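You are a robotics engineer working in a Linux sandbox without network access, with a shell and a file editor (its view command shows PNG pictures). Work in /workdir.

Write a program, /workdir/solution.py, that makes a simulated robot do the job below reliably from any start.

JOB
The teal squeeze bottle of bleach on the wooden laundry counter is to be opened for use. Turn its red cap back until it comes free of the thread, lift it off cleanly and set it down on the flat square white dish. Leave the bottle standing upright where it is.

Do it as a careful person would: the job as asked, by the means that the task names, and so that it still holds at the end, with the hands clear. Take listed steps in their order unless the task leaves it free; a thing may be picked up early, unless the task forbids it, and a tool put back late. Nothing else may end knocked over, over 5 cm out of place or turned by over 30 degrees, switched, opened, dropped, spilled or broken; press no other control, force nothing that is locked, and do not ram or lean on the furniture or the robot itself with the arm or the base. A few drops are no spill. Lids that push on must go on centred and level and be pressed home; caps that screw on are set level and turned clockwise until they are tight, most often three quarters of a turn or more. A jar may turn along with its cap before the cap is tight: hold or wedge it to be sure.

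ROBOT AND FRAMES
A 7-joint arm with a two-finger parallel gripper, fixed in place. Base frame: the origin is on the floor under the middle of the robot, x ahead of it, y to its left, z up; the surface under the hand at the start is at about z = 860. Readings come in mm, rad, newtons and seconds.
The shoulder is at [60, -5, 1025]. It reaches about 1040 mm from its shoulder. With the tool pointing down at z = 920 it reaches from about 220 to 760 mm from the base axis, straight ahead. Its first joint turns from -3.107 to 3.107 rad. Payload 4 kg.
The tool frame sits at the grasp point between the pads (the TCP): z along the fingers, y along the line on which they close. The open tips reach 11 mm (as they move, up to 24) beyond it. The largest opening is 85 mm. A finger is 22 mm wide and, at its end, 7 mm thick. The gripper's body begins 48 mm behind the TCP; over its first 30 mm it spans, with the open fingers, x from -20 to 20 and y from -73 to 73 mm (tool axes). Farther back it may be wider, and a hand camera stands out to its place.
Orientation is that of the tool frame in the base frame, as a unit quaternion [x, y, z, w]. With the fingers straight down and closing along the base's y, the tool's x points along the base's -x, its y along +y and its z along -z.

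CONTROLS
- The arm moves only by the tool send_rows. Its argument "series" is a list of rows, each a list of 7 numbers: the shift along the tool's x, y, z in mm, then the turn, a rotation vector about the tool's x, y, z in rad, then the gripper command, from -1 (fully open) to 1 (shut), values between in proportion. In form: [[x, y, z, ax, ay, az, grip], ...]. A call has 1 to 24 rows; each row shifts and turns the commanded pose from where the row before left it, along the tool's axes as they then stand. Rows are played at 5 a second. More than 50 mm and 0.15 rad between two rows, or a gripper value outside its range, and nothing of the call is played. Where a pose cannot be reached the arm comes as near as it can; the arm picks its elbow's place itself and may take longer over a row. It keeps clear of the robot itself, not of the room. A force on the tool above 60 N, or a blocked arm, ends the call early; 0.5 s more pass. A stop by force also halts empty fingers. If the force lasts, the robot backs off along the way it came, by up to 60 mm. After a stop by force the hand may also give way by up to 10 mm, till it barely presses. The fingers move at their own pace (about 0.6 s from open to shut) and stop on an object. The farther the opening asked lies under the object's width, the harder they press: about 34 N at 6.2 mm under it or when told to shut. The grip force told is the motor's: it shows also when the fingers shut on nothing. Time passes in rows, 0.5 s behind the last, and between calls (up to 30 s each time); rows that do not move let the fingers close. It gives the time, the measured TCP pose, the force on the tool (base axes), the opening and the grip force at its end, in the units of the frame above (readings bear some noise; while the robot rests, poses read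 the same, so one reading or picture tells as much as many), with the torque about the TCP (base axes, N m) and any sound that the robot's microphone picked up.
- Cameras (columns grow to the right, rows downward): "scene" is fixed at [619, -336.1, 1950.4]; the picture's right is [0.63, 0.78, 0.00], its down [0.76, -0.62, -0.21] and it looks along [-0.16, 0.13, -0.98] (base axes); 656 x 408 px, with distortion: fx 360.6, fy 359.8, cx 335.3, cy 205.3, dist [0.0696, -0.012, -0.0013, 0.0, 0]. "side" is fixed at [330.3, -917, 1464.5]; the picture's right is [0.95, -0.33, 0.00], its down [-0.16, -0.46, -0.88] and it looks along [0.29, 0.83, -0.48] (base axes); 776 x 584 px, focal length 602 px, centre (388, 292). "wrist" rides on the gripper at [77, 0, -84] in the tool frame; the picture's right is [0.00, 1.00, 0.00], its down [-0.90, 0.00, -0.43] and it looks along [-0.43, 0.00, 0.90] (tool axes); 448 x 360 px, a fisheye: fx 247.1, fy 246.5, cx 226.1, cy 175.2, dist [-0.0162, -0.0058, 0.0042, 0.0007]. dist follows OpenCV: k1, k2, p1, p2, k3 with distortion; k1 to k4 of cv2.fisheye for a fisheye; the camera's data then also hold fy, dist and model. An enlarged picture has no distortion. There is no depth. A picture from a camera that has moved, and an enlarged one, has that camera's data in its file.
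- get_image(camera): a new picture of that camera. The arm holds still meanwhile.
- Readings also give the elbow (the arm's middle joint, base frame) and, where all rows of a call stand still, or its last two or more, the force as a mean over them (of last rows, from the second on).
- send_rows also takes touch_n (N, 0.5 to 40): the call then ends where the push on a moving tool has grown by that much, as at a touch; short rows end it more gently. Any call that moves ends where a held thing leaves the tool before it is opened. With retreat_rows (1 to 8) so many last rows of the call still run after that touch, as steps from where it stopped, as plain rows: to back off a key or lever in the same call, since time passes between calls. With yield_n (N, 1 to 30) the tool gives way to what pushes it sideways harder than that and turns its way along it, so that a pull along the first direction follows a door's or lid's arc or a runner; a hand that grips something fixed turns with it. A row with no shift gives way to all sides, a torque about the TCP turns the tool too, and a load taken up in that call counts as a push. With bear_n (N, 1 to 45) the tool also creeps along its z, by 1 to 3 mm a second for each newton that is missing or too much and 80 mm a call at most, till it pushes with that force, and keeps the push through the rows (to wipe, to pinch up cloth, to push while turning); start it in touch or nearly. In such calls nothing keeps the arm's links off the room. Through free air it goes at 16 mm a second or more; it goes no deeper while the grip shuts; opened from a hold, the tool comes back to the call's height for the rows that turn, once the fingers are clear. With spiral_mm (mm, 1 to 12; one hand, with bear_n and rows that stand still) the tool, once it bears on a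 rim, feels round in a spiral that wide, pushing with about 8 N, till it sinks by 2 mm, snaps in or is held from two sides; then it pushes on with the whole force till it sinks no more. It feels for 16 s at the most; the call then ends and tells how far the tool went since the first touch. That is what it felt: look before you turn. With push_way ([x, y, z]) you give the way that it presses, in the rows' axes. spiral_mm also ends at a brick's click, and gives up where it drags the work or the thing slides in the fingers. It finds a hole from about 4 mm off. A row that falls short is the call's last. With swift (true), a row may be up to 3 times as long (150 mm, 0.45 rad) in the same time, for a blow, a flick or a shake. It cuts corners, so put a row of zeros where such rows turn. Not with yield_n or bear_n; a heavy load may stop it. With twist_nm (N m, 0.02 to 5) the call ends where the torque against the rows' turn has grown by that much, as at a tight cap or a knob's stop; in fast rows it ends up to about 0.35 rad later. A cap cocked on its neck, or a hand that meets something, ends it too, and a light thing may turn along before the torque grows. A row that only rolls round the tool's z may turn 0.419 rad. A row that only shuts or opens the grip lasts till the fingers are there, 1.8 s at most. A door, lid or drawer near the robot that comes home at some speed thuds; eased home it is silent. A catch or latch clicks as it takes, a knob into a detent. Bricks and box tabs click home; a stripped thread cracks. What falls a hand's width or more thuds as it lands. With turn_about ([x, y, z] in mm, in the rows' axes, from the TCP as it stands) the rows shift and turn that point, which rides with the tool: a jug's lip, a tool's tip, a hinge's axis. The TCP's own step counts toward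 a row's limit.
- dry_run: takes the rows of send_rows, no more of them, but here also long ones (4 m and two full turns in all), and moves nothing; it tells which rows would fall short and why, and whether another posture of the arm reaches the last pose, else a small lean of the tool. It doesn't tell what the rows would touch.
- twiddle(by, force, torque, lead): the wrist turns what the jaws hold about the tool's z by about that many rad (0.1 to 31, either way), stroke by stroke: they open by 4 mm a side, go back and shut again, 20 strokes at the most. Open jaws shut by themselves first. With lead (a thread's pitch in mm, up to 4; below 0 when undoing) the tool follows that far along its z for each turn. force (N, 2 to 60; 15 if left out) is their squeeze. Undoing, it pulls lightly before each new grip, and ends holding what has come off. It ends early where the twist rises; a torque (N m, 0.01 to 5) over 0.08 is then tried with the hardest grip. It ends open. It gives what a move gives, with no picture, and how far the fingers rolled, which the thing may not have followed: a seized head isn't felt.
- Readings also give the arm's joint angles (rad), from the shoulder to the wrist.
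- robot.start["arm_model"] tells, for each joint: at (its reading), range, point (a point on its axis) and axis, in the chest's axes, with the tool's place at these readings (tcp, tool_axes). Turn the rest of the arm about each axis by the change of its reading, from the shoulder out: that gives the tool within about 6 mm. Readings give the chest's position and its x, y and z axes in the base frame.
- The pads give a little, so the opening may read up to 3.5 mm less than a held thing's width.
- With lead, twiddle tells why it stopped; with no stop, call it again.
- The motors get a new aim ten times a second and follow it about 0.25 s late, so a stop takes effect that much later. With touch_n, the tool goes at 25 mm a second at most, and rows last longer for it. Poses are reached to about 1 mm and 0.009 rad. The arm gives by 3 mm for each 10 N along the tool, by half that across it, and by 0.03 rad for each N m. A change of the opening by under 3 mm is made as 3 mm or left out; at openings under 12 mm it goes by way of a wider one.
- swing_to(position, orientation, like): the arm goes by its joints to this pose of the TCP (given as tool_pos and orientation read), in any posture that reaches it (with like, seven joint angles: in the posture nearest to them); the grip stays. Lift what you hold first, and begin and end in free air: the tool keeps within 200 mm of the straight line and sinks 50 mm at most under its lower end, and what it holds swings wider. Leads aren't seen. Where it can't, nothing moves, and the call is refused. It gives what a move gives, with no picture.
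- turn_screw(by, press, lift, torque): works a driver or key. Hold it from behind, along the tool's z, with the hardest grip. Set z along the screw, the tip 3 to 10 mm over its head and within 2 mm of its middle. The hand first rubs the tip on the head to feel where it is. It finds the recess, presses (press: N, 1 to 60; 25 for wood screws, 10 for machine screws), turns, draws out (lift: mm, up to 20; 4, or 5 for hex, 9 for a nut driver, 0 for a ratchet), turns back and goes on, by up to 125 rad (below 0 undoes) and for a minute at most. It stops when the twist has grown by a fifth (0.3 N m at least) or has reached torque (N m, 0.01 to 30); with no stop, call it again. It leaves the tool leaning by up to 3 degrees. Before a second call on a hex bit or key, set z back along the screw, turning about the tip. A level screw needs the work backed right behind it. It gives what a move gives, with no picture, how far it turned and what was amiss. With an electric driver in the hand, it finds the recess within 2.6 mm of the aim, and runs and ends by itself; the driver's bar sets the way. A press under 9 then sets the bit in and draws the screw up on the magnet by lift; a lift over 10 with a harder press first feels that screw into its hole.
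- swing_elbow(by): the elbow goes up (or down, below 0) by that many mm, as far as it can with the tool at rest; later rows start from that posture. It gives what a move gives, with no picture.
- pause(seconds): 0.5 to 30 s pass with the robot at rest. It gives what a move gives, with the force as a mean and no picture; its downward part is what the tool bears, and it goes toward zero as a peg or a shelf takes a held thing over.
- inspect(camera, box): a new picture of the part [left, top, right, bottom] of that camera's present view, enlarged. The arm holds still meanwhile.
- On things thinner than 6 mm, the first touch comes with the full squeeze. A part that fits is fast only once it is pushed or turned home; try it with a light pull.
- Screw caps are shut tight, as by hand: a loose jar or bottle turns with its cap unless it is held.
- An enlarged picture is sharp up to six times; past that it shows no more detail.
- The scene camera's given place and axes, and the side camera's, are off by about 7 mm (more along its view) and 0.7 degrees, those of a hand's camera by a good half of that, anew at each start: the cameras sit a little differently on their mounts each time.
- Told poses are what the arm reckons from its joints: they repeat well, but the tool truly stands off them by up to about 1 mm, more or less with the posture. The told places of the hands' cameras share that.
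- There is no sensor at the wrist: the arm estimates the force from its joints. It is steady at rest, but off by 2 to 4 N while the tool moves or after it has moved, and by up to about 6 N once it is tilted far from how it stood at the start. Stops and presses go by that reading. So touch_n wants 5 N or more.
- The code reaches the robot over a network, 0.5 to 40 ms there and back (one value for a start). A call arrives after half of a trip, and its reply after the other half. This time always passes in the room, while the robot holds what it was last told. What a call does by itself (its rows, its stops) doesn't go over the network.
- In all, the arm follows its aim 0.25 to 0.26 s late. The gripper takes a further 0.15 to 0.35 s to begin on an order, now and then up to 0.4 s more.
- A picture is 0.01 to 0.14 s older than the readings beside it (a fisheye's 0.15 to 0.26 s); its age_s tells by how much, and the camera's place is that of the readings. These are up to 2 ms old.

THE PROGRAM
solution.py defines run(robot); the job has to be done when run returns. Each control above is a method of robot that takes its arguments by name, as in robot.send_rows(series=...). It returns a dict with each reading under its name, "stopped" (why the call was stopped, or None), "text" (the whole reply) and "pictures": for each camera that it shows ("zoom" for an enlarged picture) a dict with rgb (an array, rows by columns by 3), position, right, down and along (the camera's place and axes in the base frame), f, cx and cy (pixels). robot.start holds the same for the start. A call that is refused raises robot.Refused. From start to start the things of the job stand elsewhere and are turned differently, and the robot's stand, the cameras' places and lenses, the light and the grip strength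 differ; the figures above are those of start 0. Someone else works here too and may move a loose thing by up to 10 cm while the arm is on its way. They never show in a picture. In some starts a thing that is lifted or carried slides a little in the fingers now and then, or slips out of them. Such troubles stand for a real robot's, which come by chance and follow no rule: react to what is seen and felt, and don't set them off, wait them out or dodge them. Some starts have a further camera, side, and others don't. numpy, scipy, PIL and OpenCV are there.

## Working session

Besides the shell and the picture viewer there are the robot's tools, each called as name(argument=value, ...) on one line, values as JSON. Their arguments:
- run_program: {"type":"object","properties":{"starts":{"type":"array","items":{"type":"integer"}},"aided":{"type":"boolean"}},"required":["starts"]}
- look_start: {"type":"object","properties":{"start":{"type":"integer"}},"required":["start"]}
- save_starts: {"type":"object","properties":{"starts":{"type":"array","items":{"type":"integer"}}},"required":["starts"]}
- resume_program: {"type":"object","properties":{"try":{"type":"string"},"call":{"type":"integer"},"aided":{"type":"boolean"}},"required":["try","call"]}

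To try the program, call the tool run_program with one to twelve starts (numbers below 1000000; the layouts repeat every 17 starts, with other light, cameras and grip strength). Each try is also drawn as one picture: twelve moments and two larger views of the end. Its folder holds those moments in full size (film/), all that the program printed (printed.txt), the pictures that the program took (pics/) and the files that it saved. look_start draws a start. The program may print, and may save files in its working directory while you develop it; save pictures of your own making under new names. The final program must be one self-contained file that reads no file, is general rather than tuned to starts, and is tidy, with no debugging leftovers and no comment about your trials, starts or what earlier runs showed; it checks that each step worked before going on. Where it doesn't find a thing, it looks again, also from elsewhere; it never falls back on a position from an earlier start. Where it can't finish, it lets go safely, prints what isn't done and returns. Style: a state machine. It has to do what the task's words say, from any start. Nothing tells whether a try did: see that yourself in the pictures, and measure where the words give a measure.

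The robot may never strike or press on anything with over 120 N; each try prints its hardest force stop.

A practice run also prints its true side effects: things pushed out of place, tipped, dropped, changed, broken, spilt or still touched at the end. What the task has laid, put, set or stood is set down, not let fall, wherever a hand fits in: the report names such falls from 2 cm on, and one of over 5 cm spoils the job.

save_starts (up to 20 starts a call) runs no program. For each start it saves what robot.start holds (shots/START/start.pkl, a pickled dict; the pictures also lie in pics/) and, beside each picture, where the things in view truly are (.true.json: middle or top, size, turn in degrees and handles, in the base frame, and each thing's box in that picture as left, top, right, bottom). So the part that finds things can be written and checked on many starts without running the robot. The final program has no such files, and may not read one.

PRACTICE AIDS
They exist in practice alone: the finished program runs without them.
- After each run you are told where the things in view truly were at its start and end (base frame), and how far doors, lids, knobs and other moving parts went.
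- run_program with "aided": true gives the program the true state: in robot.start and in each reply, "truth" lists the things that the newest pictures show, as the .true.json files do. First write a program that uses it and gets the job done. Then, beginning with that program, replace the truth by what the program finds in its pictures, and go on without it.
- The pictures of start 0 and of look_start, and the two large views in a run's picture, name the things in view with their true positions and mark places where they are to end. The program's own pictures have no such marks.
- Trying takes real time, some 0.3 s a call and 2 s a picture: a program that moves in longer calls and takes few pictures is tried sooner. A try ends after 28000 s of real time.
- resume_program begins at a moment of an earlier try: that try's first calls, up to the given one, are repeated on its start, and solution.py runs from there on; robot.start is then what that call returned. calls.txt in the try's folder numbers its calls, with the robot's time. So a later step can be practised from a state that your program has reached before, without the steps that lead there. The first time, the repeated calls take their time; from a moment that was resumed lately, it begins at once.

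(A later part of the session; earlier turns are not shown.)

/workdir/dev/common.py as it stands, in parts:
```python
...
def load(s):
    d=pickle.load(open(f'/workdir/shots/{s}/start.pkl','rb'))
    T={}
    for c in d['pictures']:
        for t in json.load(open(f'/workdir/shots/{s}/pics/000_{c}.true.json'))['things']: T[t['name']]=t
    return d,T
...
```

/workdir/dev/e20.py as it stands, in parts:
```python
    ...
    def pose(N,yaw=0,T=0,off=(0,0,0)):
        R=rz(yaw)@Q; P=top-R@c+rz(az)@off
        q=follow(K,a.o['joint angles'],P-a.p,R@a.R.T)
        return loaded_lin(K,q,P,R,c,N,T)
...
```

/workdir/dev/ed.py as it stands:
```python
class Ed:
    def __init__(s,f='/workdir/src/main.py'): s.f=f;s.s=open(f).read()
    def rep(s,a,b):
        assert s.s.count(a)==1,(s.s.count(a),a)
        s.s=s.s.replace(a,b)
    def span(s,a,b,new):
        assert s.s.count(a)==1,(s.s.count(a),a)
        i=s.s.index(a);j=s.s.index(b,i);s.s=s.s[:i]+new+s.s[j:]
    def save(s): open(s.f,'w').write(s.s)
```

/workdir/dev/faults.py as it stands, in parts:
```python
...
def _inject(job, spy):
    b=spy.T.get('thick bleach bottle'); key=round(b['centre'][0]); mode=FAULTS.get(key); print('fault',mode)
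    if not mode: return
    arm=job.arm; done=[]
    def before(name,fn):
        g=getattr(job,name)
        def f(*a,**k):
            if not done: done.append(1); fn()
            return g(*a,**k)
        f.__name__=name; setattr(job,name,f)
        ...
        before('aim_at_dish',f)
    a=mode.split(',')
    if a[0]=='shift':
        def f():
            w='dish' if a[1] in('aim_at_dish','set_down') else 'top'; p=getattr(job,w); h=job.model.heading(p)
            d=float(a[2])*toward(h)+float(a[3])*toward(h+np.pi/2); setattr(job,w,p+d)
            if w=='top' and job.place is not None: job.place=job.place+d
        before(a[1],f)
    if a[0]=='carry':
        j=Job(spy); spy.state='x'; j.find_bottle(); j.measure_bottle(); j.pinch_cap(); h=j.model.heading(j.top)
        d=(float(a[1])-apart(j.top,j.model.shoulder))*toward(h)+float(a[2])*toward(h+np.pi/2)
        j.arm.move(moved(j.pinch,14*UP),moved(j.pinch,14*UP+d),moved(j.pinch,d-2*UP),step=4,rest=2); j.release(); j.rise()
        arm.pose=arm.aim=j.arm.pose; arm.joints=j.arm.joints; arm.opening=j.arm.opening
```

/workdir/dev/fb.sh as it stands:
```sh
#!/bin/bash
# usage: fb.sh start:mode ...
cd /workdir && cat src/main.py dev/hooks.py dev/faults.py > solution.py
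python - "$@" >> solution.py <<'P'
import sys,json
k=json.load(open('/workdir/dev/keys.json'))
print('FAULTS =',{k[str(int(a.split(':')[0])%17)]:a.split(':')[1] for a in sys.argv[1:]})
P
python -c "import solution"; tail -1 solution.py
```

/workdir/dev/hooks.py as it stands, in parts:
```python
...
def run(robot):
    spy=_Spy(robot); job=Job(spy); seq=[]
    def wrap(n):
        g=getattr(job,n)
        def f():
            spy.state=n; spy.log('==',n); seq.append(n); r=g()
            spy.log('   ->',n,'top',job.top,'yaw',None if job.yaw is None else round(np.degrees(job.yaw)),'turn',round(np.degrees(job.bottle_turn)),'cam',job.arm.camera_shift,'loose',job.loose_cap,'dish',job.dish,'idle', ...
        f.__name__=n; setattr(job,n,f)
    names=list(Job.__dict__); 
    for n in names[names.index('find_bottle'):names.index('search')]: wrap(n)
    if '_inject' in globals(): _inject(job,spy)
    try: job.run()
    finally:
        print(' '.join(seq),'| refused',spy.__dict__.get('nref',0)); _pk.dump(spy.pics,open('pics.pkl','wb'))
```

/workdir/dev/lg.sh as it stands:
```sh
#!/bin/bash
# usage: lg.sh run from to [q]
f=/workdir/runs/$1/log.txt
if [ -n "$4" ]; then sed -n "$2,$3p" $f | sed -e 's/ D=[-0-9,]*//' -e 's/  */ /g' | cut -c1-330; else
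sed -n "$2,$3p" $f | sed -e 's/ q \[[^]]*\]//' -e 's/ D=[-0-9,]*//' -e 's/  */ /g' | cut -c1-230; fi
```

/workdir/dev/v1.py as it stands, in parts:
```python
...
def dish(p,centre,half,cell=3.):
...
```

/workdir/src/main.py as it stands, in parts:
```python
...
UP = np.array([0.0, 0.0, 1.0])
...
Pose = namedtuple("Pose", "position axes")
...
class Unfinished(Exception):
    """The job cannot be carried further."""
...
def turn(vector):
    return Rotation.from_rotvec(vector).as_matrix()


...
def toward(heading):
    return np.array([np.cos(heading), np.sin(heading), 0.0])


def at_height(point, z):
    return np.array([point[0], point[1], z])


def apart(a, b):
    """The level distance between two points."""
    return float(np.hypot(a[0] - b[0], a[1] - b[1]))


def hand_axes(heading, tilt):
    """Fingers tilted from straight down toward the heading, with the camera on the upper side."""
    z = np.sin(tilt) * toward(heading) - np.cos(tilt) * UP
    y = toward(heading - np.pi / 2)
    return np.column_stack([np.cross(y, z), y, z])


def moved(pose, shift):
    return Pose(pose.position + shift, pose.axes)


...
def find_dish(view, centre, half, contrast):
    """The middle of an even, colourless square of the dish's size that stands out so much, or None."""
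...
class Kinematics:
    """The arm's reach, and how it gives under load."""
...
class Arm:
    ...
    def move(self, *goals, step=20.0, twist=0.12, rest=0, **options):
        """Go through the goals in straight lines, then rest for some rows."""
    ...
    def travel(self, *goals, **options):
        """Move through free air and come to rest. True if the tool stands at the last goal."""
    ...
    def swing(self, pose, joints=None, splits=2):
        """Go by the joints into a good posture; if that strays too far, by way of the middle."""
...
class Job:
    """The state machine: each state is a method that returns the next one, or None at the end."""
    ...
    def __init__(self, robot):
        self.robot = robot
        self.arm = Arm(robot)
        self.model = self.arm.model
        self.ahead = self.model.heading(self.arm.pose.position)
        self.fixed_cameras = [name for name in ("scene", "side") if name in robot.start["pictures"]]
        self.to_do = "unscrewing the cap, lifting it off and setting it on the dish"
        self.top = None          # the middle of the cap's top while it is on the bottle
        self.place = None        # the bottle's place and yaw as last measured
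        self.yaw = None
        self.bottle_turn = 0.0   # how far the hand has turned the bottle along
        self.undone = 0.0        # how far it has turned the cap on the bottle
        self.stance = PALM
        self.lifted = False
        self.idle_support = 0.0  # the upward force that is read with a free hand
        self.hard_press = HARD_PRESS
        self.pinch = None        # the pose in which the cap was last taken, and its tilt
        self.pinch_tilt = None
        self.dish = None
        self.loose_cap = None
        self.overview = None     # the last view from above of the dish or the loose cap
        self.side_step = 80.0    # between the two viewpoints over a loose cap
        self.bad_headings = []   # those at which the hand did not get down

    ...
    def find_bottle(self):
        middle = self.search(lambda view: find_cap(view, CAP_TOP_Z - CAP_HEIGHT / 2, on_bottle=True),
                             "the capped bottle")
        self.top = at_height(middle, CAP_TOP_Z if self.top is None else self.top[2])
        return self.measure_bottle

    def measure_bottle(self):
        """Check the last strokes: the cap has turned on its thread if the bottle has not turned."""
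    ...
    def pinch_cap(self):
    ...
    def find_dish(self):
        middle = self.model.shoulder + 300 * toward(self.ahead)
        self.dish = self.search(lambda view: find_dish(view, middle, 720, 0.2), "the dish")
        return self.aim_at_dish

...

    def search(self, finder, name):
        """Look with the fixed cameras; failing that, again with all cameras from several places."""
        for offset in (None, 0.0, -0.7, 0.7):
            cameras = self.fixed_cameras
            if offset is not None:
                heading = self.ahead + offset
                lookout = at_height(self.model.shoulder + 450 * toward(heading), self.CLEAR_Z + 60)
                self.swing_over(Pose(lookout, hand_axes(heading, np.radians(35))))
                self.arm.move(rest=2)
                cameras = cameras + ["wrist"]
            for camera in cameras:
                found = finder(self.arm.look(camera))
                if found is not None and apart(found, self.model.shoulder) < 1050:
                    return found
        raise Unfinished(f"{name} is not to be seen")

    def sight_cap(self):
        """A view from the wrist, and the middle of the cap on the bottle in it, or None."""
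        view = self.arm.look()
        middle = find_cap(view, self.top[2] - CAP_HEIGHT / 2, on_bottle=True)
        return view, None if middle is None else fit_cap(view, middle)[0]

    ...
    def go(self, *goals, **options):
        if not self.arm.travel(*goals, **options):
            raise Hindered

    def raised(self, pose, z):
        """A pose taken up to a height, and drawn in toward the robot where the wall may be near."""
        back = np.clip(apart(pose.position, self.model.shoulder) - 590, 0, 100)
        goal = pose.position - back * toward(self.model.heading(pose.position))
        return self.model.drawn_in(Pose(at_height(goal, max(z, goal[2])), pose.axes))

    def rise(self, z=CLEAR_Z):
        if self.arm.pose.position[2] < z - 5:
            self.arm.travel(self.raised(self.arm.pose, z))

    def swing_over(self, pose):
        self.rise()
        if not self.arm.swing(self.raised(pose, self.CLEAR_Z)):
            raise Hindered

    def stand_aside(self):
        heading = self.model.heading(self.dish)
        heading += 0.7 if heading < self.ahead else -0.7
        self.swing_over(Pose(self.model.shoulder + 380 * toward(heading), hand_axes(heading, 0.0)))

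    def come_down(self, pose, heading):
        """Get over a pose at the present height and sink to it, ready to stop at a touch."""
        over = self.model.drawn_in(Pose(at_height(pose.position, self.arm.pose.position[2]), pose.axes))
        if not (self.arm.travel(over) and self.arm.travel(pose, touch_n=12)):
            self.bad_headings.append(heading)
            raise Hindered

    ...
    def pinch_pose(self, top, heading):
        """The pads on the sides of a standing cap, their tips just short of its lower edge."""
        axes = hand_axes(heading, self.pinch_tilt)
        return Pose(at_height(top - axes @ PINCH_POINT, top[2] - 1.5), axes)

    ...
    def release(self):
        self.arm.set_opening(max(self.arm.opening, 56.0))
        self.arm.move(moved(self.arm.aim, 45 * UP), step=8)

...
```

View /tmp/s.png

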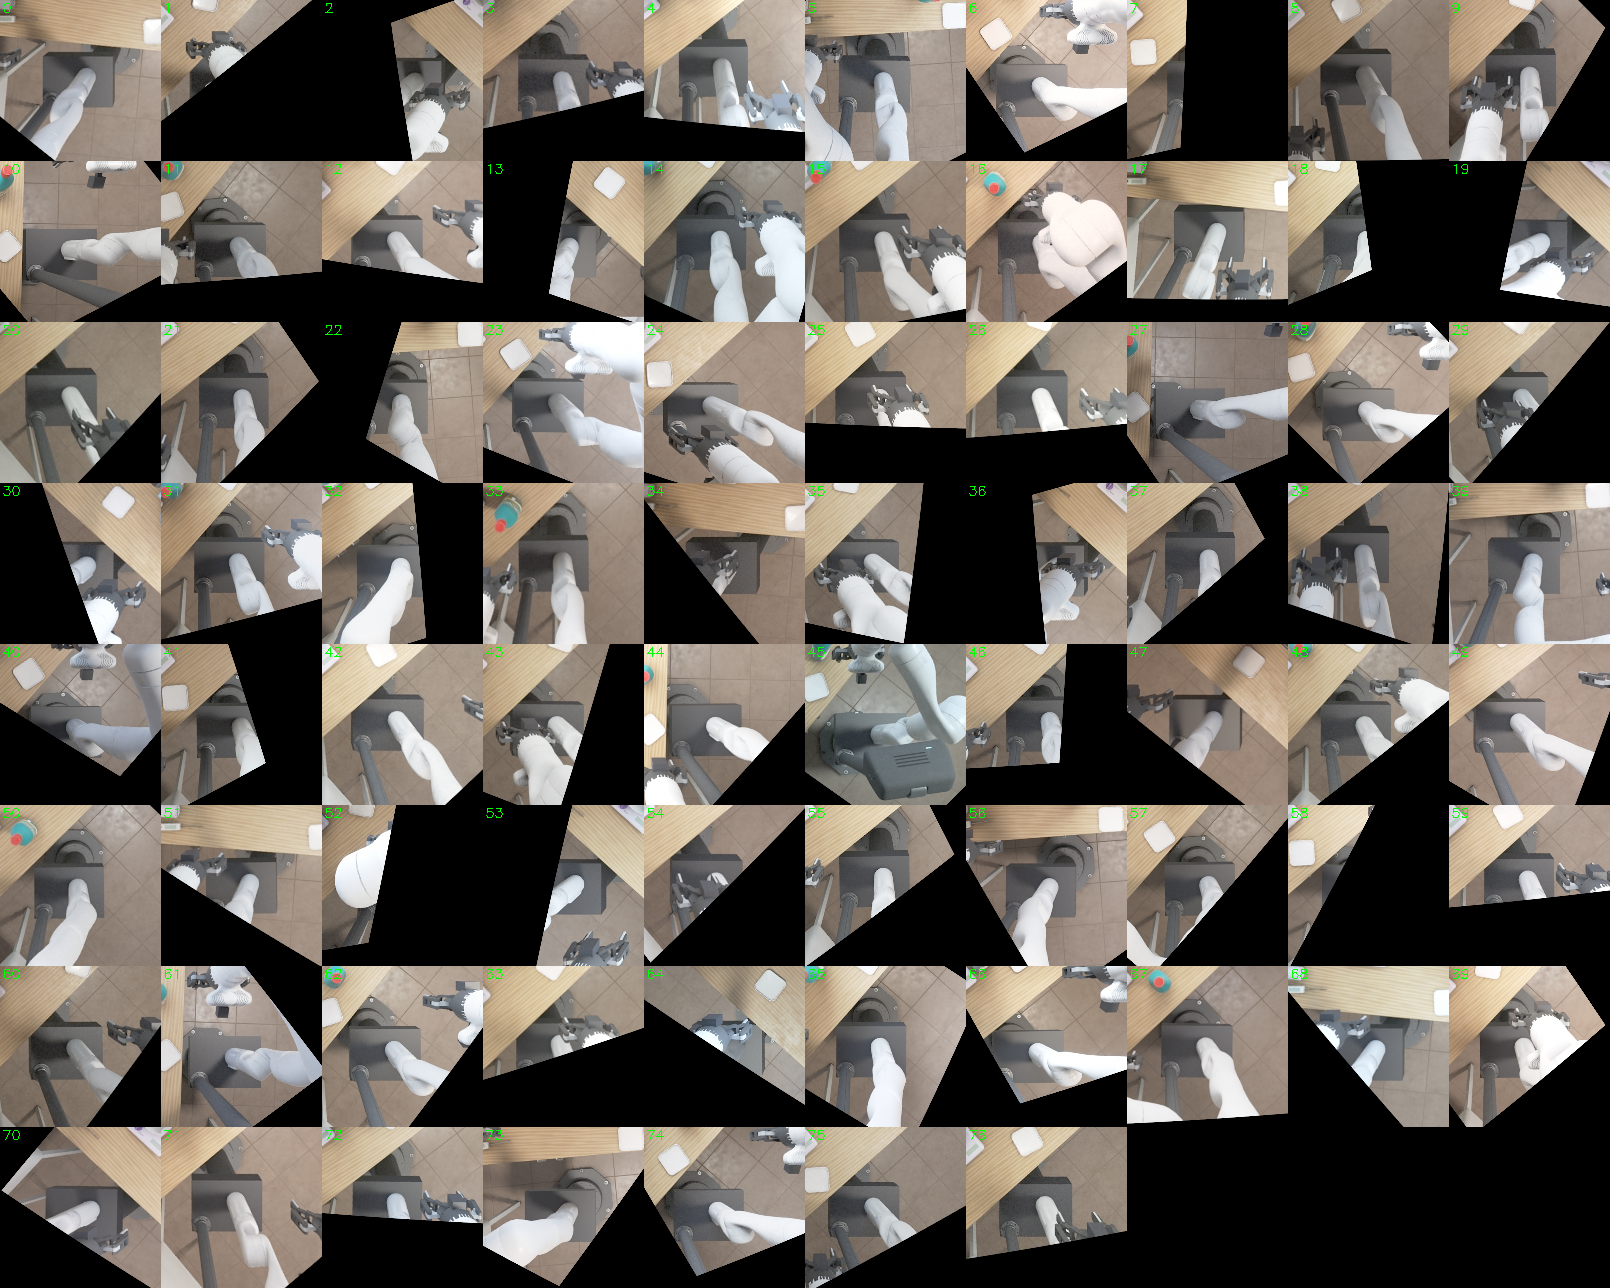

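```bash
cd /workdir && python - <<'P'
import sys; sys.path.insert(0,'dev')
from ed import Ed
e=Ed()
e.rep("        self.ahead = self.model.heading(self.arm.pose.position)\n","")
e.rep('''        middle = self.model.shoulder + 300 * toward(self.ahead)
        self.dish = self.search(lambda view: find_dish(view, middle, 720, 0.2), "the dish")''',
'''        ahead = self.model.shoulder + 200 * toward(0.0)
        self.dish = self.search(lambda view: find_dish(view, ahead, 860, 0.2), "the dish")''')
e.span('    def search(self, finder, name):','    def sight_cap(self):','''    def views(self):
        """Views from the fixed cameras; then from all cameras, with the hand at several places."""
        yield from map(self.arm.look, self.fixed_cameras)
        for heading, tilt in product((0.0, 0.9, -0.9), np.radians([15, 45])):
            point = at_height(self.model.shoulder + 380 * toward(heading), self.CLEAR_Z + 60)
            self.swing_over(Pose(point, hand_axes(heading, tilt)))
            self.arm.move(rest=2)
            yield from map(self.arm.look, self.fixed_cameras + ["wrist"])

    def search(self, finder, name):
        """The first place within reach that the finder gives for a view."""
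        for found in map(finder, self.views()):
            if found is not None and apart(found, self.model.shoulder) < 1050:
                return found
        raise Unfinished(f"{name} is not to be seen")

''')
e.span('    def swing_over(self, pose):','    def come_down(','''    def swing_over(self, pose):
        """Get over a pose by the joints or, where the robot's own stand is in their way, straight."""
        self.rise()
        over = self.raised(pose, self.CLEAR_Z)
        if not self.arm.swing(over):
            self.go(over)

    def stand_aside(self):
        """Get the arm out of the fixed cameras' view of the dish."""
        heading = self.model.heading(self.dish)
        heading -= np.copysign(0.7, heading)
        self.swing_over(Pose(self.model.shoulder + 380 * toward(heading), hand_axes(heading, 0.0)))

''')
e.save()
e=Ed('/workdir/dev/faults.py')
e.rep("    if a[0]=='carry':","""    if a[0]=='to':
        j=Job(spy); spy.state='x'; j.find_bottle(); j.measure_bottle(); j.model.least_tilt=lambda p:np.radians(float(a[3])); j.pinch_cap()
        goal=np.array([float(a[1]),float(a[2]),j.top[2]]); P=j.pinch_pose(goal,j.model.heading(goal))
        mid=at_height(j.model.shoulder+apart(j.top,j.model.shoulder)*toward(j.model.heading(goal)),goal[2]); Q=j.pinch_pose(mid,j.model.heading(goal))
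        j.arm.move(moved(j.pinch,18*UP),moved(Q,18*UP),moved(P,18*UP),moved(P,-2*UP),step=4,rest=2); j.release(); j.rise()
        j.arm.travel(Pose(np.array([330,200,1234.]),hand_axes(0.6,0))); j.arm.travel(Pose(np.array([330,200,1234.]),hand_axes(np.pi,0)))
        arm.pose=arm.aim=j.arm.pose; arm.joints=j.arm.joints; arm.opening=j.arm.opening
    if a[0]=='carry':""")
e.rep("mode=FAULTS.get(key);","mode=FAULTS.get(key); mode=mode.split('|')[int(spy.start['tool_pos'][0]<100)] if mode and '|' in mode else mode;")
e.save()
P
dev/fb.sh 77:nofixed 2:nofixed "10:to,135,465,0|to,165,720,45"
```

```text
FAULTS = {655: 'nofixed', 392: 'nofixed', 318: 'to,135,465,0|to,165,720,45'}
```

run_program(starts=[77,2,10,78], aided=true)

```text
start 77: the program ran to its end; ended at 268 s after 125 calls; force stops 0; side effects: none; picture: runs/046_start77/film.png
truly, at the start (base frame, mm): thick bleach bottle middle [655.0, 453.0, 991.0], turned 65.0 degrees; tablet dish middle [491.0, 28.0, 864.0], turned -18.0 degrees; spin dryer crank middle [624.0, 300.0, 1013.0], turned to 0.0 degrees (shut 0.0, open 360.0); lid middle [655.0, 453.0, 1112.0], turned 65.0 degrees; hand spa dial middle [295.0, 482.0, 897.0], turned to 0.0 degrees (shut 0.0, open 120.0); hand spa middle [396.0, 512.0, 915.0], turned -45.0 degrees
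truly, at the end (base frame, mm): thick bleach bottle middle [655.0, 453.0, 991.0], turned 67.0 degrees; tablet dish middle [491.0, 28.0, 864.0], turned -18.0 degrees; lid middle [493.0, 30.0, 878.0], turned 14.0 degrees
truly, parts that move: spin dryer crank turns from 0 (shut) to 360 (open) degrees: 0 at the start, 0 to 0 on the way, 0 at the end; hand spa dial turns from 0 (shut) to 120 (open) degrees: 0 at the start, 0 to 0 on the way, 0 at the end; spin dryer lid turns from 0 (shut) to 95 (open) degrees: -0 at the start, -0 to -0 on the way, -0 at the end; spin dryer basket turns from 0 (shut) to 360 (open) degrees: 0 at the start, 0 to 0 on the way, 0 at the end
fault nofixed
Done: the cap lies on the dish and the bottle stands open in its place.
find_bottle views measure_bottle loosen measure_bottle unscrew measure_bottle pinch_cap lift_cap find_dish views aim_at_dish set_down verify views | refused 0

start 2: the program ran to its end; ended at 353 s after 188 calls; force stops 0; side effects: none; picture: runs/046_start2/film.png
truly, at the start (base frame, mm): thick bleach bottle middle [392.0, -769.0, 991.0], turned 59.0 degrees; tablet dish middle [75.0, -543.0, 864.0], turned -19.0 degrees; spin dryer crank middle [300.0, -627.0, 1013.0], turned to 0.0 degrees (shut 0.0, open 360.0); hand spa dial middle [463.0, -288.0, 897.0], turned to 0.0 degrees (shut 0.0, open 120.0)
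truly, at the end (base frame, mm): thick bleach bottle middle [393.0, -769.0, 991.0], turned 61.0 degrees; tablet dish middle [75.0, -543.0, 864.0], turned -19.0 degrees; hand spa dial middle [463.0, -288.0, 897.0], turned to 0.0 degrees (shut 0.0, open 120.0); spin dryer crank middle [300.0, -627.0, 1013.0], turned to 0.0 degrees (shut 0.0, open 360.0)
truly, parts that move: spin dryer crank turns from 0 (shut) to 360 (open) degrees: 0 at the start, 0 to 0 on the way, 0 at the end; hand spa dial turns from 0 (shut) to 120 (open) degrees: 0 at the start, 0 to 0 on the way, 0 at the end; spin dryer lid turns from 0 (shut) to 95 (open) degrees: -0 at the start, -0 to -0 on the way, -0 at the end; spin dryer basket turns from 0 (shut) to 360 (open) degrees: 0 at the start, 0 to 0 on the way, 0 at the end
fault nofixed
Done: the cap lies on the dish and the bottle stands open in its place.
find_bottle views measure_bottle find_bottle views measure_bottle loosen measure_bottle unscrew measure_bottle pinch_cap lift_cap find_dish views aim_at_dish set_down verify views | refused 9

start 10: the program ran to its end; ended at 252 s after 112 calls; force stops 0; side effects: bleach was pushed out of place; picture: runs/046_start10/film.png
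truly, at the start (base frame, mm): thick bleach bottle middle [318.0, 382.0, 991.0], turned -56.0 degrees; tablet dish middle [79.0, 340.0, 864.0], turned -51.0 degrees; lid middle [318.0, 382.0, 1112.0], turned -56.0 degrees; spin dryer crank middle [293.0, 619.0, 1013.0], turned to 0.0 degrees (shut 0.0, open 360.0)
truly, at the end (base frame, mm): thick bleach bottle middle [135.0, 465.0, 991.0], turned -30.0 degrees; tablet dish middle [79.0, 340.0, 864.0], turned -51.0 degrees; lid middle [85.0, 338.0, 878.0], turned -80.0 degrees; hand spa dial middle [-71.0, 524.0, 897.0], turned to 0.0 degrees (shut 0.0, open 120.0); spin dryer crank middle [293.0, 619.0, 1013.0], turned to 0.0 degrees (shut 0.0, open 360.0); hand spa middle [-18.0, 615.0, 915.0], turned -2.0 degrees
truly, parts that move: spin dryer crank turns from 0 (shut) to 360 (open) degrees: 0 at the start, 0 to 0 on the way, 0 at the end; spin dryer lid turns from 0 (shut) to 95 (open) degrees: -0 at the start, -0 to -0 on the way, -0 at the end; spin dryer basket turns from 0 (shut) to 360 (open) degrees: 0 at the start, 0 to 0 on the way, 0 at the end; hand spa dial turns from 0 (shut) to 120 (open) degrees: 0 at the start, 0 to 0 on the way, 0 at the end; laundry cupboard right door turns from 0 (shut) to 95 (open) degrees: 0 at the start, 0 to 0 on the way, 0 at the end
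fault to,135,465,0
Done: the cap lies on the dish and the bottle stands open in its place.
find_bottle views measure_bottle loosen measure_bottle unscrew measure_bottle pinch_cap lift_cap find_dish views aim_at_dish set_down verify views | refused 0

start 78: the program ran to its end; ended at 355 s after 168 calls; force stops 0; side effects: bleach was pushed out of place; picture: runs/046_start78/film.png
truly, at the start (base frame, mm): thick bleach bottle middle [318.0, 382.0, 991.0], turned -56.0 degrees; tablet dish middle [79.0, 340.0, 864.0], turned -51.0 degrees; hand spa dial middle [-71.0, 524.0, 897.0], turned to 0.0 degrees (shut 0.0, open 120.0); lid middle [318.0, 382.0, 1112.0], turned -56.0 degrees; hand spa middle [-18.0, 615.0, 915.0], turned -2.0 degrees; hand spa plug middle [-82.0, 858.0, 1090.0], turned -2.0 degrees; spin dryer crank middle [293.0, 619.0, 1013.0], turned to 0.0 degrees (shut 0.0, open 360.0)
truly, at the end (base frame, mm): thick bleach bottle middle [164.0, 727.0, 991.0], turned -28.0 degrees; tablet dish middle [79.0, 340.0, 864.0], turned -51.0 degrees; lid middle [77.0, 343.0, 878.0], turned 86.0 degrees; hand spa dial middle [-71.0, 524.0, 897.0], turned to 0.0 degrees (shut 0.0, open 120.0); spin dryer crank middle [293.0, 619.0, 1013.0], turned to 0.0 degrees (shut 0.0, open 360.0); hand spa middle [-18.0, 615.0, 915.0], turned -2.0 degrees
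truly, parts that move: hand spa dial turns from 0 (shut) to 120 (open) degrees: 0 at the start, 0 to 0 on the way, 0 at the end; spin dryer crank turns from 0 (shut) to 360 (open) degrees: 0 at the start, 0 to 0 on the way, 0 at the end; spin dryer lid turns from 0 (shut) to 95 (open) degrees: -0 at the start, -0 to -0 on the way, -0 at the end; spin dryer basket turns from 0 (shut) to 360 (open) degrees: 0 at the start, 0 to 0 on the way, 0 at the end; thermometer button slides from 0 (shut) to 3 (open) mm: -0 at the start, -0 to -0 on the way, -0 at the end; laundry cupboard right door turns from 0 (shut) to 95 (open) degrees: 0 at the start, 0 to 0 on the way, 0 at the end
fault to,165,720,45
Done: the cap lies on the dish and the bottle stands open in its place.
find_bottle views measure_bottle loosen measure_bottle unscrew measure_bottle pinch_cap lift_cap find_dish views aim_at_dish set_down start_over find_dish views aim_at_dish set_down verify views | refused 9
```

```bash
cd /workdir && sed -i "s/names.index('search')/names.index('views')/" dev/hooks.py; grep -n "REFUSED\|^==\|swing" runs/046_start2/log.txt | sed -e 's/ F \[[^]]*\]//' -e 's/  B=.*//' -e 's/  */ /g' | cut -c1-150; echo; grep -n "REFUSED\|^==" runs/046_start78/log.txt | cut -c1-130;  n=$(grep -n "== aim_at_dish" runs/046_start78/log.txt | head -1 | cut -d: -f1); dev/lg.sh 046_start78 $n $((n+34)) q | sed 's/B=.* L=/L=/' | grep -v -- "->"
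```

```text
1:== find_bottle
2:== views
4:1 swing 0 t=6.5 [ 439.7 -0.2 1295.9] w=85.1/0.0 q [-0.1 0.1 -0.1 1. 0. 1.8 -0. ]
7:4 swing 0 t=10.2 [ 440.2 -0.6 1296. ] w=85.1/0.0 q [-0. -0.3 0. 1.6 -0. 1.1 0. ]
10:7 swing 0 t=14.1 [ 296.4 297.7 1296.3] w=85.1/0.1 q [ 0.7 0.1 -0.2 1. 0. 1.8 -0. ]
13:10 swing 0 t=17.8 [ 296.1 298. 1295.8] w=85.1/0.0 q [ 0.8 -0.3 -0. 1.6 -0. 1.1 0. ]
16:13 swing 0 t=23.8 [ 295.9 -297.9 1295.9] w=85.1/0.1 q [-0.9 0.1 0.1 1. -0. 1.8 0. ]
19:REFUSED swing_to [ 296.1 -297.8 1296. ] [-0.9 -0.3 -0. 1.6 -0. 1.1 0. ] it found no way there; nothing moved
20:16 swing 0 t=26.5 [ 298.7 -302.7 1296.3] w=85.1/0.1 q [-0.9 -0.1 0. 1.3 -0. 1.4 0. ]
21:REFUSED swing_to [ 296.1 -297.8 1296. ] [-0.9 -0.3 -0. 1.6 -0. 1.1 0. ] it found no way there; nothing moved
22:17 swing 0 t=27.7 [ 297.4 -301.7 1296.1] w=85.1/0.2 q [-0.9 -0.2 0. 1.5 -0. 1.3 0. ]
23:REFUSED swing_to [ 296.1 -297.8 1296. ] [-0.9 -0.3 -0. 1.6 -0. 1.1 0. ] it found no way there; nothing moved
28:== measure_bottle
29:21 swing 0 t=33.6 [ 331.9 -642.2 1236. ] w=85.1/0.0 q [-1.2 0.3 0. 1.3 -0. 0.6 0. ]
33:== find_bottle
34:== views
37:25 swing 0 t=43.3 [ 439.4 -0.3 1296.1] w=85.1/0.0 q [-0.1 0.1 -0.1 1. 0. 1.8 -0. ]
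40:28 swing 0 t=47.0 [ 440.2 -0.3 1296.3] w=85.1/0.0 q [-0. -0.3 0. 1.6 -0. 1.1 0. ]
43:31 swing 0 t=50.9 [ 295.4 297.9 1296.2] w=85.1/0.2 q [ 0.7 0.1 -0.2 1. 0. 1.8 -0. ]
46:34 swing 0 t=54.5 [ 296.3 298. 1296.1] w=85.1/0.1 q [ 0.9 -0.3 -0. 1.6 -0. 1.1 0. ]
49:37 swing 0 t=60.7 [ 295.8 -297.8 1296. ] w=85.1/0.0 q [-0.9 0.1 0. 1. -0. 1.8 0. ]
52:REFUSED swing_to [ 296.1 -297.8 1296. ] [-0.9 -0.3 -0. 1.6 -0. 1.1 0. ] it found no way there; nothing moved
53:40 swing 0 t=63.3 [ 299.6 -302.1 1296.1] w=85.1/0.0 q [-0.9 -0.1 0. 1.3 -0. 1.5 0. ]
54:REFUSED swing_to [ 296.1 -297.8 1296. ] [-0.9 -0.3 -0. 1.6 -0. 1.1 0. ] it found no way there; nothing moved
55:41 swing 0 t=64.5 [ 298.1 -301. 1296. ] w=85.1/0.0 q [-0.9 -0.2 0. 1.5 -0. 1.3 0. ]
56:REFUSED swing_to [ 296.1 -297.8 1296. ] [-0.9 -0.3 -0. 1.6 -0. 1.1 0. ] it found no way there; nothing moved
61:== measure_bottle
62:45 swing 0 t=70.4 [ 332.1 -642. 1236. ] w=85.1/0.1 q [-1.1 0.3 0.1 1.3 -0. 0.6 0. ]
70:== loosen
72:53 swing 0 t=84.0 [ 338.1 -644.9 1236.2] w=85.1/0.0 q [-1.1 0.3 0. 1.8 0. -0.3 -0.1]
94:== measure_bottle
96:75 swing 0 t=141.7 [ 333.9 -636.6 1235.9] w=23.5/0.1 q [-1.1 0.3 0. 1.3 -0. 0.6 0. ]
105:== unscrew
107:84 swing 0 t=158.1 [ 336.2 -638.7 1236.2] w=85.1/0.1 q [-1.1 0.3 0. 1.9 0. -0.6 -0. ]
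146:== measure_bottle
148:123 swing 0 t=245.7 [ 335.3 -635.3 1235.8] w=13.7/0.0 q [-1.2 0.3 0. 1.3 -0. 0.6 0. ]
157:== pinch_cap
166:== lift_cap
170:== find_dish
171:== views
174:141 swing 0 t=276.4 [ 439.3 -0.2 1295. ] w=35.3/28.6 q [-0.1 0.1 -0.1 1. 0. 1.8 -0. ]
178:== aim_at_dish
184:== set_down
194:== verify
198:== views
201:160 swing 0 t=328.7 [ 440. 0.4 1295.6] w=56.0/0.1 q [-0. 0.1 -0. 1. 0. 1.8 0. ]
204:163 swing 0 t=332.4 [ 439.9 -0.1 1295.6] w=56.0/0.1 q [-0. -0.3 0. 1.6 -0. 1.1 0. ]
207:166 swing 0 t=336.3 [ 295.8 298.1 1295.2] w=56.0/0.1 q [ 0.7 0.1 -0.2 1. 0. 1.8 -0. ]
210:169 swing 0 t=340.0 [ 295.5 297.5 1296.4] w=56.0/0.1 q [ 0.8 -0.3 -0. 1.6 -0. 1.1 0. ]
213:172 swing 0 t=346.1 [ 295.2 -297.9 1296.1] w=56.0/0.0 q [-0.9 0.1 -0. 1. -0. 1.8 0. ]
216:REFUSED swing_to [ 296.1 -297.8 1296. ] [-0.9 -0.3 -0. 1.6 -0. 1.1 0. ] it found no way there; nothing moved
217:175 swing 0 t=348.7 [ 299.7 -301.8 1295.2] w=56.0/0.0 q [-0.9 -0.1 -0. 1.3 -0. 1.4 0. ]
218:REFUSED swing_to [ 296.1 -297.8 1296. ] [-0.9 -0.3 -0. 1.6 -0. 1.1 0. ] it found no way there; nothing moved
219:176 swing 0 t=349.9 [ 298.1 -301.1 1295.7] w=56.0/0.1 q [-0.9 -0.2 -0. 1.5 -0. 1.3 0. ]
220:REFUSED swing_to [ 296.1 -297.8 1296. ] [-0.9 -0.3 -0. 1.6 -0. 1.1 0. ] it found no way there; nothing moved

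26:== find_bottle
27:== views
31:== measure_bottle
32:REFUSED swing_to [ 154.7  603.4 1236. ] [ 1.4  0.2  0.   1.2 -0.   1.   0. ] it found no way there; nothing moved
34:REFUSED swing_to [ 154.7  603.4 1236. ] [ 1.4  0.2  0.   1.2 -0.   1.   0. ] it found no way there; nothing moved
36:REFUSED swing_to [ 154.7  603.4 1236. ] [ 1.4  0.2  0.   1.2 -0.   1.   0. ] it found no way there; nothing moved
52:== loosen
76:== measure_bottle
78:REFUSED swing_to [ 145.8  594.1 1236. ] [ 1.4  0.2  0.   1.2 -0.   1.   0. ] it found no way there; nothing moved
80:REFUSED swing_to [ 145.8  594.1 1236. ] [ 1.4  0.2  0.   1.2 -0.   1.   0. ] it found no way there; nothing moved
81:REFUSED swing_to [ 150.8  617.7 1236. ] [ 1.4  0.2 -0.   1.4 -0.   0.7  0. ] it found no way there; nothing moved
92:== unscrew
133:== measure_bottle
135:REFUSED swing_to [ 145.6  593.8 1236. ] [ 1.4  0.2  0.   1.2 -0.   1.   0. ] it found no way there; nothing moved
137:REFUSED swing_to [ 145.6  593.8 1236. ] [ 1.4  0.2  0.   1.2 -0.   1.   0. ] it found no way there; nothing moved
138:REFUSED swing_to [ 150.4  628.5 1236. ] [ 1.4  0.2 -0.   1.4 -0.   0.6  0. ] it found no way there; nothing moved
149:== pinch_cap
158:== lift_cap
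162:== find_dish
163:== views
167:== aim_at_dish
172:== set_down
175:== start_over
179:== find_dish
180:== views
184:== aim_at_dish
188:== set_down
199:== verify
204:== views
== aim_at_dish
136 send_ 23 t=306.9 [ 87.6 321.5 1185.2] F [0.9 1.6 0.9] w=35.3/31.7 q [ 0.3 0.2 -1.4 1.4 0.2 1.8 -0.2] L=87,318,1173 rel37 t30 
137 send_ 3 t=308.1 [ 87. 321.1 1186.3] F [0.7 1.2 1. ] w=35.3/31.5 q [ 0.3 0.2 -1.4 1.4 0.2 1.8 -0.2] L=86,317,1174 rel37 t30 
138 get_image wrist L=86,317,1174 rel37 t30
== set_down
139 send_ 14 t=311.6 [ 64.6 324.4 1186.6] F [ 2.4 -0.1 -0.1] w=35.3/31.2 q [ 0.4 0.4 -1.9 1.4 0.6 1.8 -1.1] L=65,323,1174 rel14 t20 
140 send_ 10 t=312.3 [ 64.7 324.5 1186.5] F [ 2.4 -0.1 0. ] w=35.3/31.5 q [ 0.4 0.4 -1.9 1.4 0.6 1.8 -1.1] L=65,323,1174 rel14 t20 
== start_over
141 send_ 5 t=313.0 [ 64.7 324.5 1186.5] F [ 2.4 0. -0.1] w=35.3/31.4 q [ 0.4 0.4 -1.9 1.4 0.6 1.8 -1.1] L=65,323,1174 rel14 t20 
142 send_ 5 t=313.7 [ 64.7 324.5 1186.6] F [ 2.4 -0.1 0. ] w=35.3/31.6 q [ 0.4 0.4 -1.9 1.4 0.6 1.8 -1.1] L=65,323,1174 rel14 t20 
== find_dish
== views
143 get_image scene L=65,323,1174 rel14 t20
== aim_at_dish
144 send_ 6 t=319.8 [ 86.8 321.4 1185.4] F [0.5 0.6 0. ] w=35.3/31.8 q [ 0.4 0.5 -1.8 1.4 0.5 1.9 -0.6] L=86,318,1173 rel37 t30 
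145 get_image wrist L=86,318,1173 rel37 t30
== set_down
146 send_ 14 t=324.0 [ 136.2 325.6 1186.2] F [-1. -0.7 0.4] w=35.3/31.8 q [ 0.2 1. -2.3 1.4 0.6 1.8 0.6] L=133,326,1174 rel115 t0 
147 send_ 12 t=332.9 [135.9 326.6 988.9] F [-0.1 0.5 0.9] w=35.3/31.6 q [ 0.2 1.3 -2.1 1.9 0.9 1.5 0.5] L=133,328,976 rel114 t1 
148 send_ 3 t=334.0 [135.2 326.1 989. ] F [0. 0.5 0.3] w=35.3/31.9 q [ 0.2 1.3 -2.1 1.9 0.9 1.5 0.5] L=132,327,977 rel115 t0 
149 get_image wrist L=132,327,977 rel115 t0
150 send_ 5 t=335.9 [ 81.2 340.6 988.4] F [ 0.8 0.8 -0.3] w=35.3/31.7 q [ 0.3 1.3 -2.1 2. 0.9 1.4 0.4] L=78,342,976 rel115 t0 
151 send_ 6 t=339.9 [ 80.2 341. 911. ] F [-0.6 1.1 -0.1] w=35.3/31.3 q [ 0.3 1.4 -1.9 2.1 1. 1.3 0.4] L=77,342,899 rel114 t0 
152 send_ 23 t=343.5 [ 80.1 341.6 890.6] F [ 0.3 0. -0.4] w=35.3/31.8 q [ 0.3 1.4 -1.9 2.1 1.1 1.3 0.4] L=77,343,878 rel114 t0 stopped in row 16: the force on the tool changed by as much as was asked; the commanded pose now lies on the row's line, as far along as the tool got
153 send_ 3 t=345.1 [ 80.1 341.6 890.7] F [ 0.3 0.1 -0.6] w=56.0/0.1 q [ 0.3 1.4 -1.9 2.1 1.1 1.3 0.4] L=77,343,878 rel114 t0 
154 send_ 6 t=346.8 [ 80.9 341. 935.7] F [-0.7 -0.4 -1. ] w=56.0/0.1 q [ 0.3 1.4 -2. 2.1 1. 1.3 0.4] L=77,343,878 rel114 t0 
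== verify
155 send_ 14 t=350.1 [ 79.7 340. 1170.8] F [ 0.2 0.7 -1.3] w=56.0/0.0 q [ 0.3 1. -2.3 1.5 0.6 1.7 0.4] L=77,343,878 rel114 t0 
156 send_ 3 t=351.2 [ 81.8 340.9 1170.5] F [-0.1 0.6 -1.3] w=56.0/0.0 q [ 0.3 1. -2.3 1.5 0.6 1.7 0.5] L=77,343,878 rel114 t0 
```

```bash
cd /workdir && cat > dev/clear.py <<'P'
import re,glob,sys,pickle,numpy as np
sys.path.insert(0,'/workdir/src'); import main as M
K=M.Kinematics(pickle.load(open('/workdir/shots/0/start.pkl','rb')))
def chain(q):
    axes,shift,pts=np.eye(3),np.zeros(3),[]
    for p,sw in zip(K.points,M.turn(K.hinges*(q-K.rest)[:,None])):
        pts.append(axes@p+shift); shift,axes=shift+axes@(p-sw@p),axes@sw
    return pts
for f in sorted(glob.glob('/workdir/runs/*/log.txt')):
    r=f.split('/')[-2]
    if r<sys.argv[1]: continue
    st=None;best=(9e9,);low=(9e9,)
    for l in open(f):
        if l.startswith('==') and 'views' not in l: st=l[3:].strip()
        m=re.search(r'^(\d+) .* q \[([^]]*)\].*B=(-?\d+),(-?\d+)',l)
        if not m: continue
        q=np.array(m[2].split(),float);P=chain(q);B=np.array([[float(m[3]),float(m[4]),z] for z in(900,1000,1060,1115)])
        S=np.vstack([np.linspace(P[1],P[3],20),np.linspace(P[3],P[5],20)])
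        d=np.linalg.norm(S[:,None]-B,axis=2).min()
        if d<best[0]: best=(round(d),st,m[1],q.tolist())
        if P[3][2]<low[0]: low=(round(P[3][2]),st,m[1])
    print(r,int(r.split('start')[1])%17,*best,'| elbow',*low)
P
python dev/clear.py 034 | grep -v "9000000000"
```

```text
034_start19 2 262 loosen 18 [-0.5, 1.2, 1.4, 1.2, -1.0, 0.2, -0.1] | elbow 1171 loosen 17
034_start24 7 269 loosen 18 [1.3, 0.5, 0.6, 1.9, -1.0, -0.6, 0.5] | elbow 1281 unscrew 62
034_start41 7 269 loosen 18 [1.3, 0.5, 0.6, 1.9, -1.0, -0.7, 0.5] | elbow 1281 unscrew 59
034_start47 13 268 loosen 20 [-0.4, 0.5, 0.4, 1.9, 0.2, -0.6, -0.3] | elbow 1281 unscrew 57
034_start48 14 240 unscrew 40 [0.6, 0.5, -0.0, 1.2, 0.0, 1.5, -0.0] | elbow 1373 measure_bottle 57
034_start54 3 274 loosen 28 [0.2, 0.8, -0.1, 1.3, 0.8, -0.4, -0.7] | elbow 1210 loosen 20
035_start17 0 259 None 328 [0.0, 0.6, 0.7, 1.8, 0.3, -0.6, -0.6] | elbow 1247 None 106
035_start19 2 260 None 39 [-0.5, 1.2, 1.4, 1.2, -1.0, 0.1, -0.1] | elbow 1171 None 22
035_start3 3 268 None 191 [1.0, 0.9, 1.0, 1.4, 0.1, -0.2, -0.8] | elbow 1171 None 25
036_start10 10 257 None 18 [1.0, 0.4, -0.0, 1.3, 0.0, 1.5, -0.1] | elbow 1412 None 7
036_start17 0 264 None 127 [-0.2, 0.7, 0.5, 1.5, 0.6, -0.5, -0.8] | elbow 1316 None 14
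036_start19 2 258 None 250 [-0.7, 1.0, 1.1, 1.3, 0.7, -0.7, -1.5] | elbow 1247 None 257
036_start3 3 266 None 305 [0.3, 0.9, -0.2, 1.1, 0.4, -0.2, -0.2] | elbow 1283 None 7
036_start48 14 240 None 109 [0.6, 0.5, -0.0, 1.2, 0.0, 1.5, -0.1] | elbow 1393 None 7
037_start10 10 257 None 16 [1.0, 0.4, -0.0, 1.3, 0.0, 1.5, -0.2] | elbow 1412 None 7
037_start17 0 269 None 121 [0.2, 0.8, 0.9, 1.5, -0.7, -0.3, 0.0] | elbow 1247 None 58
037_start19 2 262 None 20 [-0.5, 1.2, 1.4, 1.2, -1.0, 0.2, -0.2] | elbow 1171 None 19
038_start39 5 208 set_down 126 [-0.4, 0.5, 0.4, 1.7, -0.2, 1.0, -1.4] | elbow 1393 set_down 129
038_start40 6 215 set_down 144 [0.6, 0.3, -0.1, 2.0, 0.0, 0.8, -1.6] | elbow 1371 measure_bottle 7
038_start42 8 269 turn_bottle_back 55 [0.8, 0.6, 0.1, 1.6, -0.8, -0.6, 0.5] | elbow 1247 unscrew 161
038_start43 9 277 loosen 18 [1.4, 0.8, 1.0, 1.5, -1.1, -0.2, 0.3] | elbow 1247 unscrew 155
039_start44 10 241 set_down 102 [1.4, 0.3, -0.1, 2.1, 0.0, 0.8, -1.6] | elbow 1412 pick_up_cap 92
039_start45 11 167 set_down 100 [0.8, 0.4, -0.2, 1.9, 0.1, 0.8, 1.5] | elbow 1394 measure_bottle 56
039_start46 12 270 loosen 25 [1.2, 0.9, 1.1, 1.5, -1.1, -0.2, 0.3] | elbow 1247 unscrew 80
039_start49 15 142 pick_up_cap 89 [0.7, 0.4, 0.2, 1.9, -0.1, 0.8, -2.3] | elbow 1393 set_down 104
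039_start50 16 282 unscrew 52 [0.7, 0.2, 0.1, 1.5, -0.0, 1.4, -1.4] | elbow 1373 set_down 116
039_start51 0 268 loosen 82 [-0.7, 0.7, -0.1, 1.5, 1.2, -0.7, -0.9] | elbow 1247 unscrew 133
040_start19 2 261 None 49 [-0.5, 1.2, 1.4, 1.2, -1.0, 0.2, -0.1] | elbow 1061 None 70
040_start3 3 266 None 135 [0.8, 0.9, 0.7, 1.3, -0.6, -0.2, 0.0] | elbow 1171 None 32
040_start42 8 265 None 216 [0.9, 0.6, 0.4, 1.7, -0.1, -0.5, -0.1] | elbow 1314 None 25
040_start46 12 268 None 86 [1.2, 0.9, 1.1, 1.5, -1.1, -0.2, 0.3] | elbow 1282 None 86
040_start51 0 257 None 235 [-0.7, 0.7, -0.1, 1.5, 1.1, -0.7, -0.8] | elbow 1282 None 230
041_start53 2 262 loosen 43 [-0.5, 1.2, 1.4, 1.2, -1.0, 0.1, -0.1] | elbow 1171 loosen 43
041_start55 4 271 loosen 32 [1.0, 0.7, 0.7, 1.6, -0.5, -0.4, 0.0] | elbow 1282 loosen 31
041_start58 7 268 loosen 44 [1.3, 0.4, 0.5, 2.0, -1.0, -0.8, 0.5] | elbow 1313 unscrew 87
041_start60 9 267 unscrew 45 [0.7, 0.6, 0.0, 1.6, -0.0, -0.7, 0.0] | elbow 1282 loosen 19
041_start64 13 236 set_down 108 [-0.3, 0.4, 0.2, 1.8, 0.1, 1.1, -2.5] | elbow 1317 loosen 31
041_start65 14 239 loosen 44 [0.7, 0.5, 0.1, 1.2, -0.0, 1.5, -0.4] | elbow 1347 loosen 15
042_start67 16 241 set_down 120 [0.4, 0.7, 0.7, 1.5, -0.4, 1.1, -2.0] | elbow 1344 set_down 122
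042_start68 0 277 loosen 27 [-0.4, 0.6, 0.1, 1.6, 0.3, -0.5, -0.4] | elbow 1282 loosen 24
042_start69 1 270 loosen 23 [1.5, 0.8, 1.1, 1.7, -1.0, -0.3, 0.2] | elbow 1247 unscrew 81
042_start70 2 262 loosen 18 [-0.5, 1.2, 1.4, 1.2, -0.9, 0.2, -0.2] | elbow 1171 loosen 17
042_start73 5 215 set_down 83 [-0.7, 0.5, 0.0, 1.7, -0.0, 0.9, 0.8] | elbow 1393 measure_bottle 7
042_start74 6 219 set_down 97 [0.6, 0.3, -0.1, 2.1, 0.1, 0.8, -1.7] | elbow 1393 measure_bottle 7
043_start75 7 267 loosen 25 [1.3, 0.5, 0.8, 2.0, -0.3, -0.6, -0.1] | elbow 1281 unscrew 60
043_start77 9 276 loosen 22 [1.2, 0.7, 0.6, 1.6, -0.5, -0.4, 0.1] | elbow 1314 loosen 20
043_start79 11 200 lift_cap 77 [0.5, 0.5, 0.3, 1.8, -0.2, 0.9, -2.2] | elbow 1393 measure_bottle 7
043_start80 12 270 loosen 25 [1.2, 0.9, 1.1, 1.5, -1.0, -0.2, 0.2] | elbow 1247 unscrew 81
043_start81 13 272 loosen 21 [-0.3, 0.5, 0.5, 1.9, -0.0, -0.6, -0.2] | elbow 1281 unscrew 61
046_start10 10 170 set_down 105 [0.8, 0.4, -0.9, 2.0, 0.4, 0.9, -2.0] | elbow 1395 measure_bottle 28
046_start2 2 269 loosen 64 [-1.2, 0.8, -0.0, 1.3, 0.4, -0.4, -0.3] | elbow 1210 loosen 61
046_start77 9 268 loosen 24 [1.2, 0.7, 0.7, 1.6, -0.5, -0.4, 0.1] | elbow 1314 loosen 22
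046_start78 10 273 loosen 58 [1.6, 0.6, 0.1, 1.7, -0.6, -0.6, 0.4] | elbow 1102 set_down 154
```

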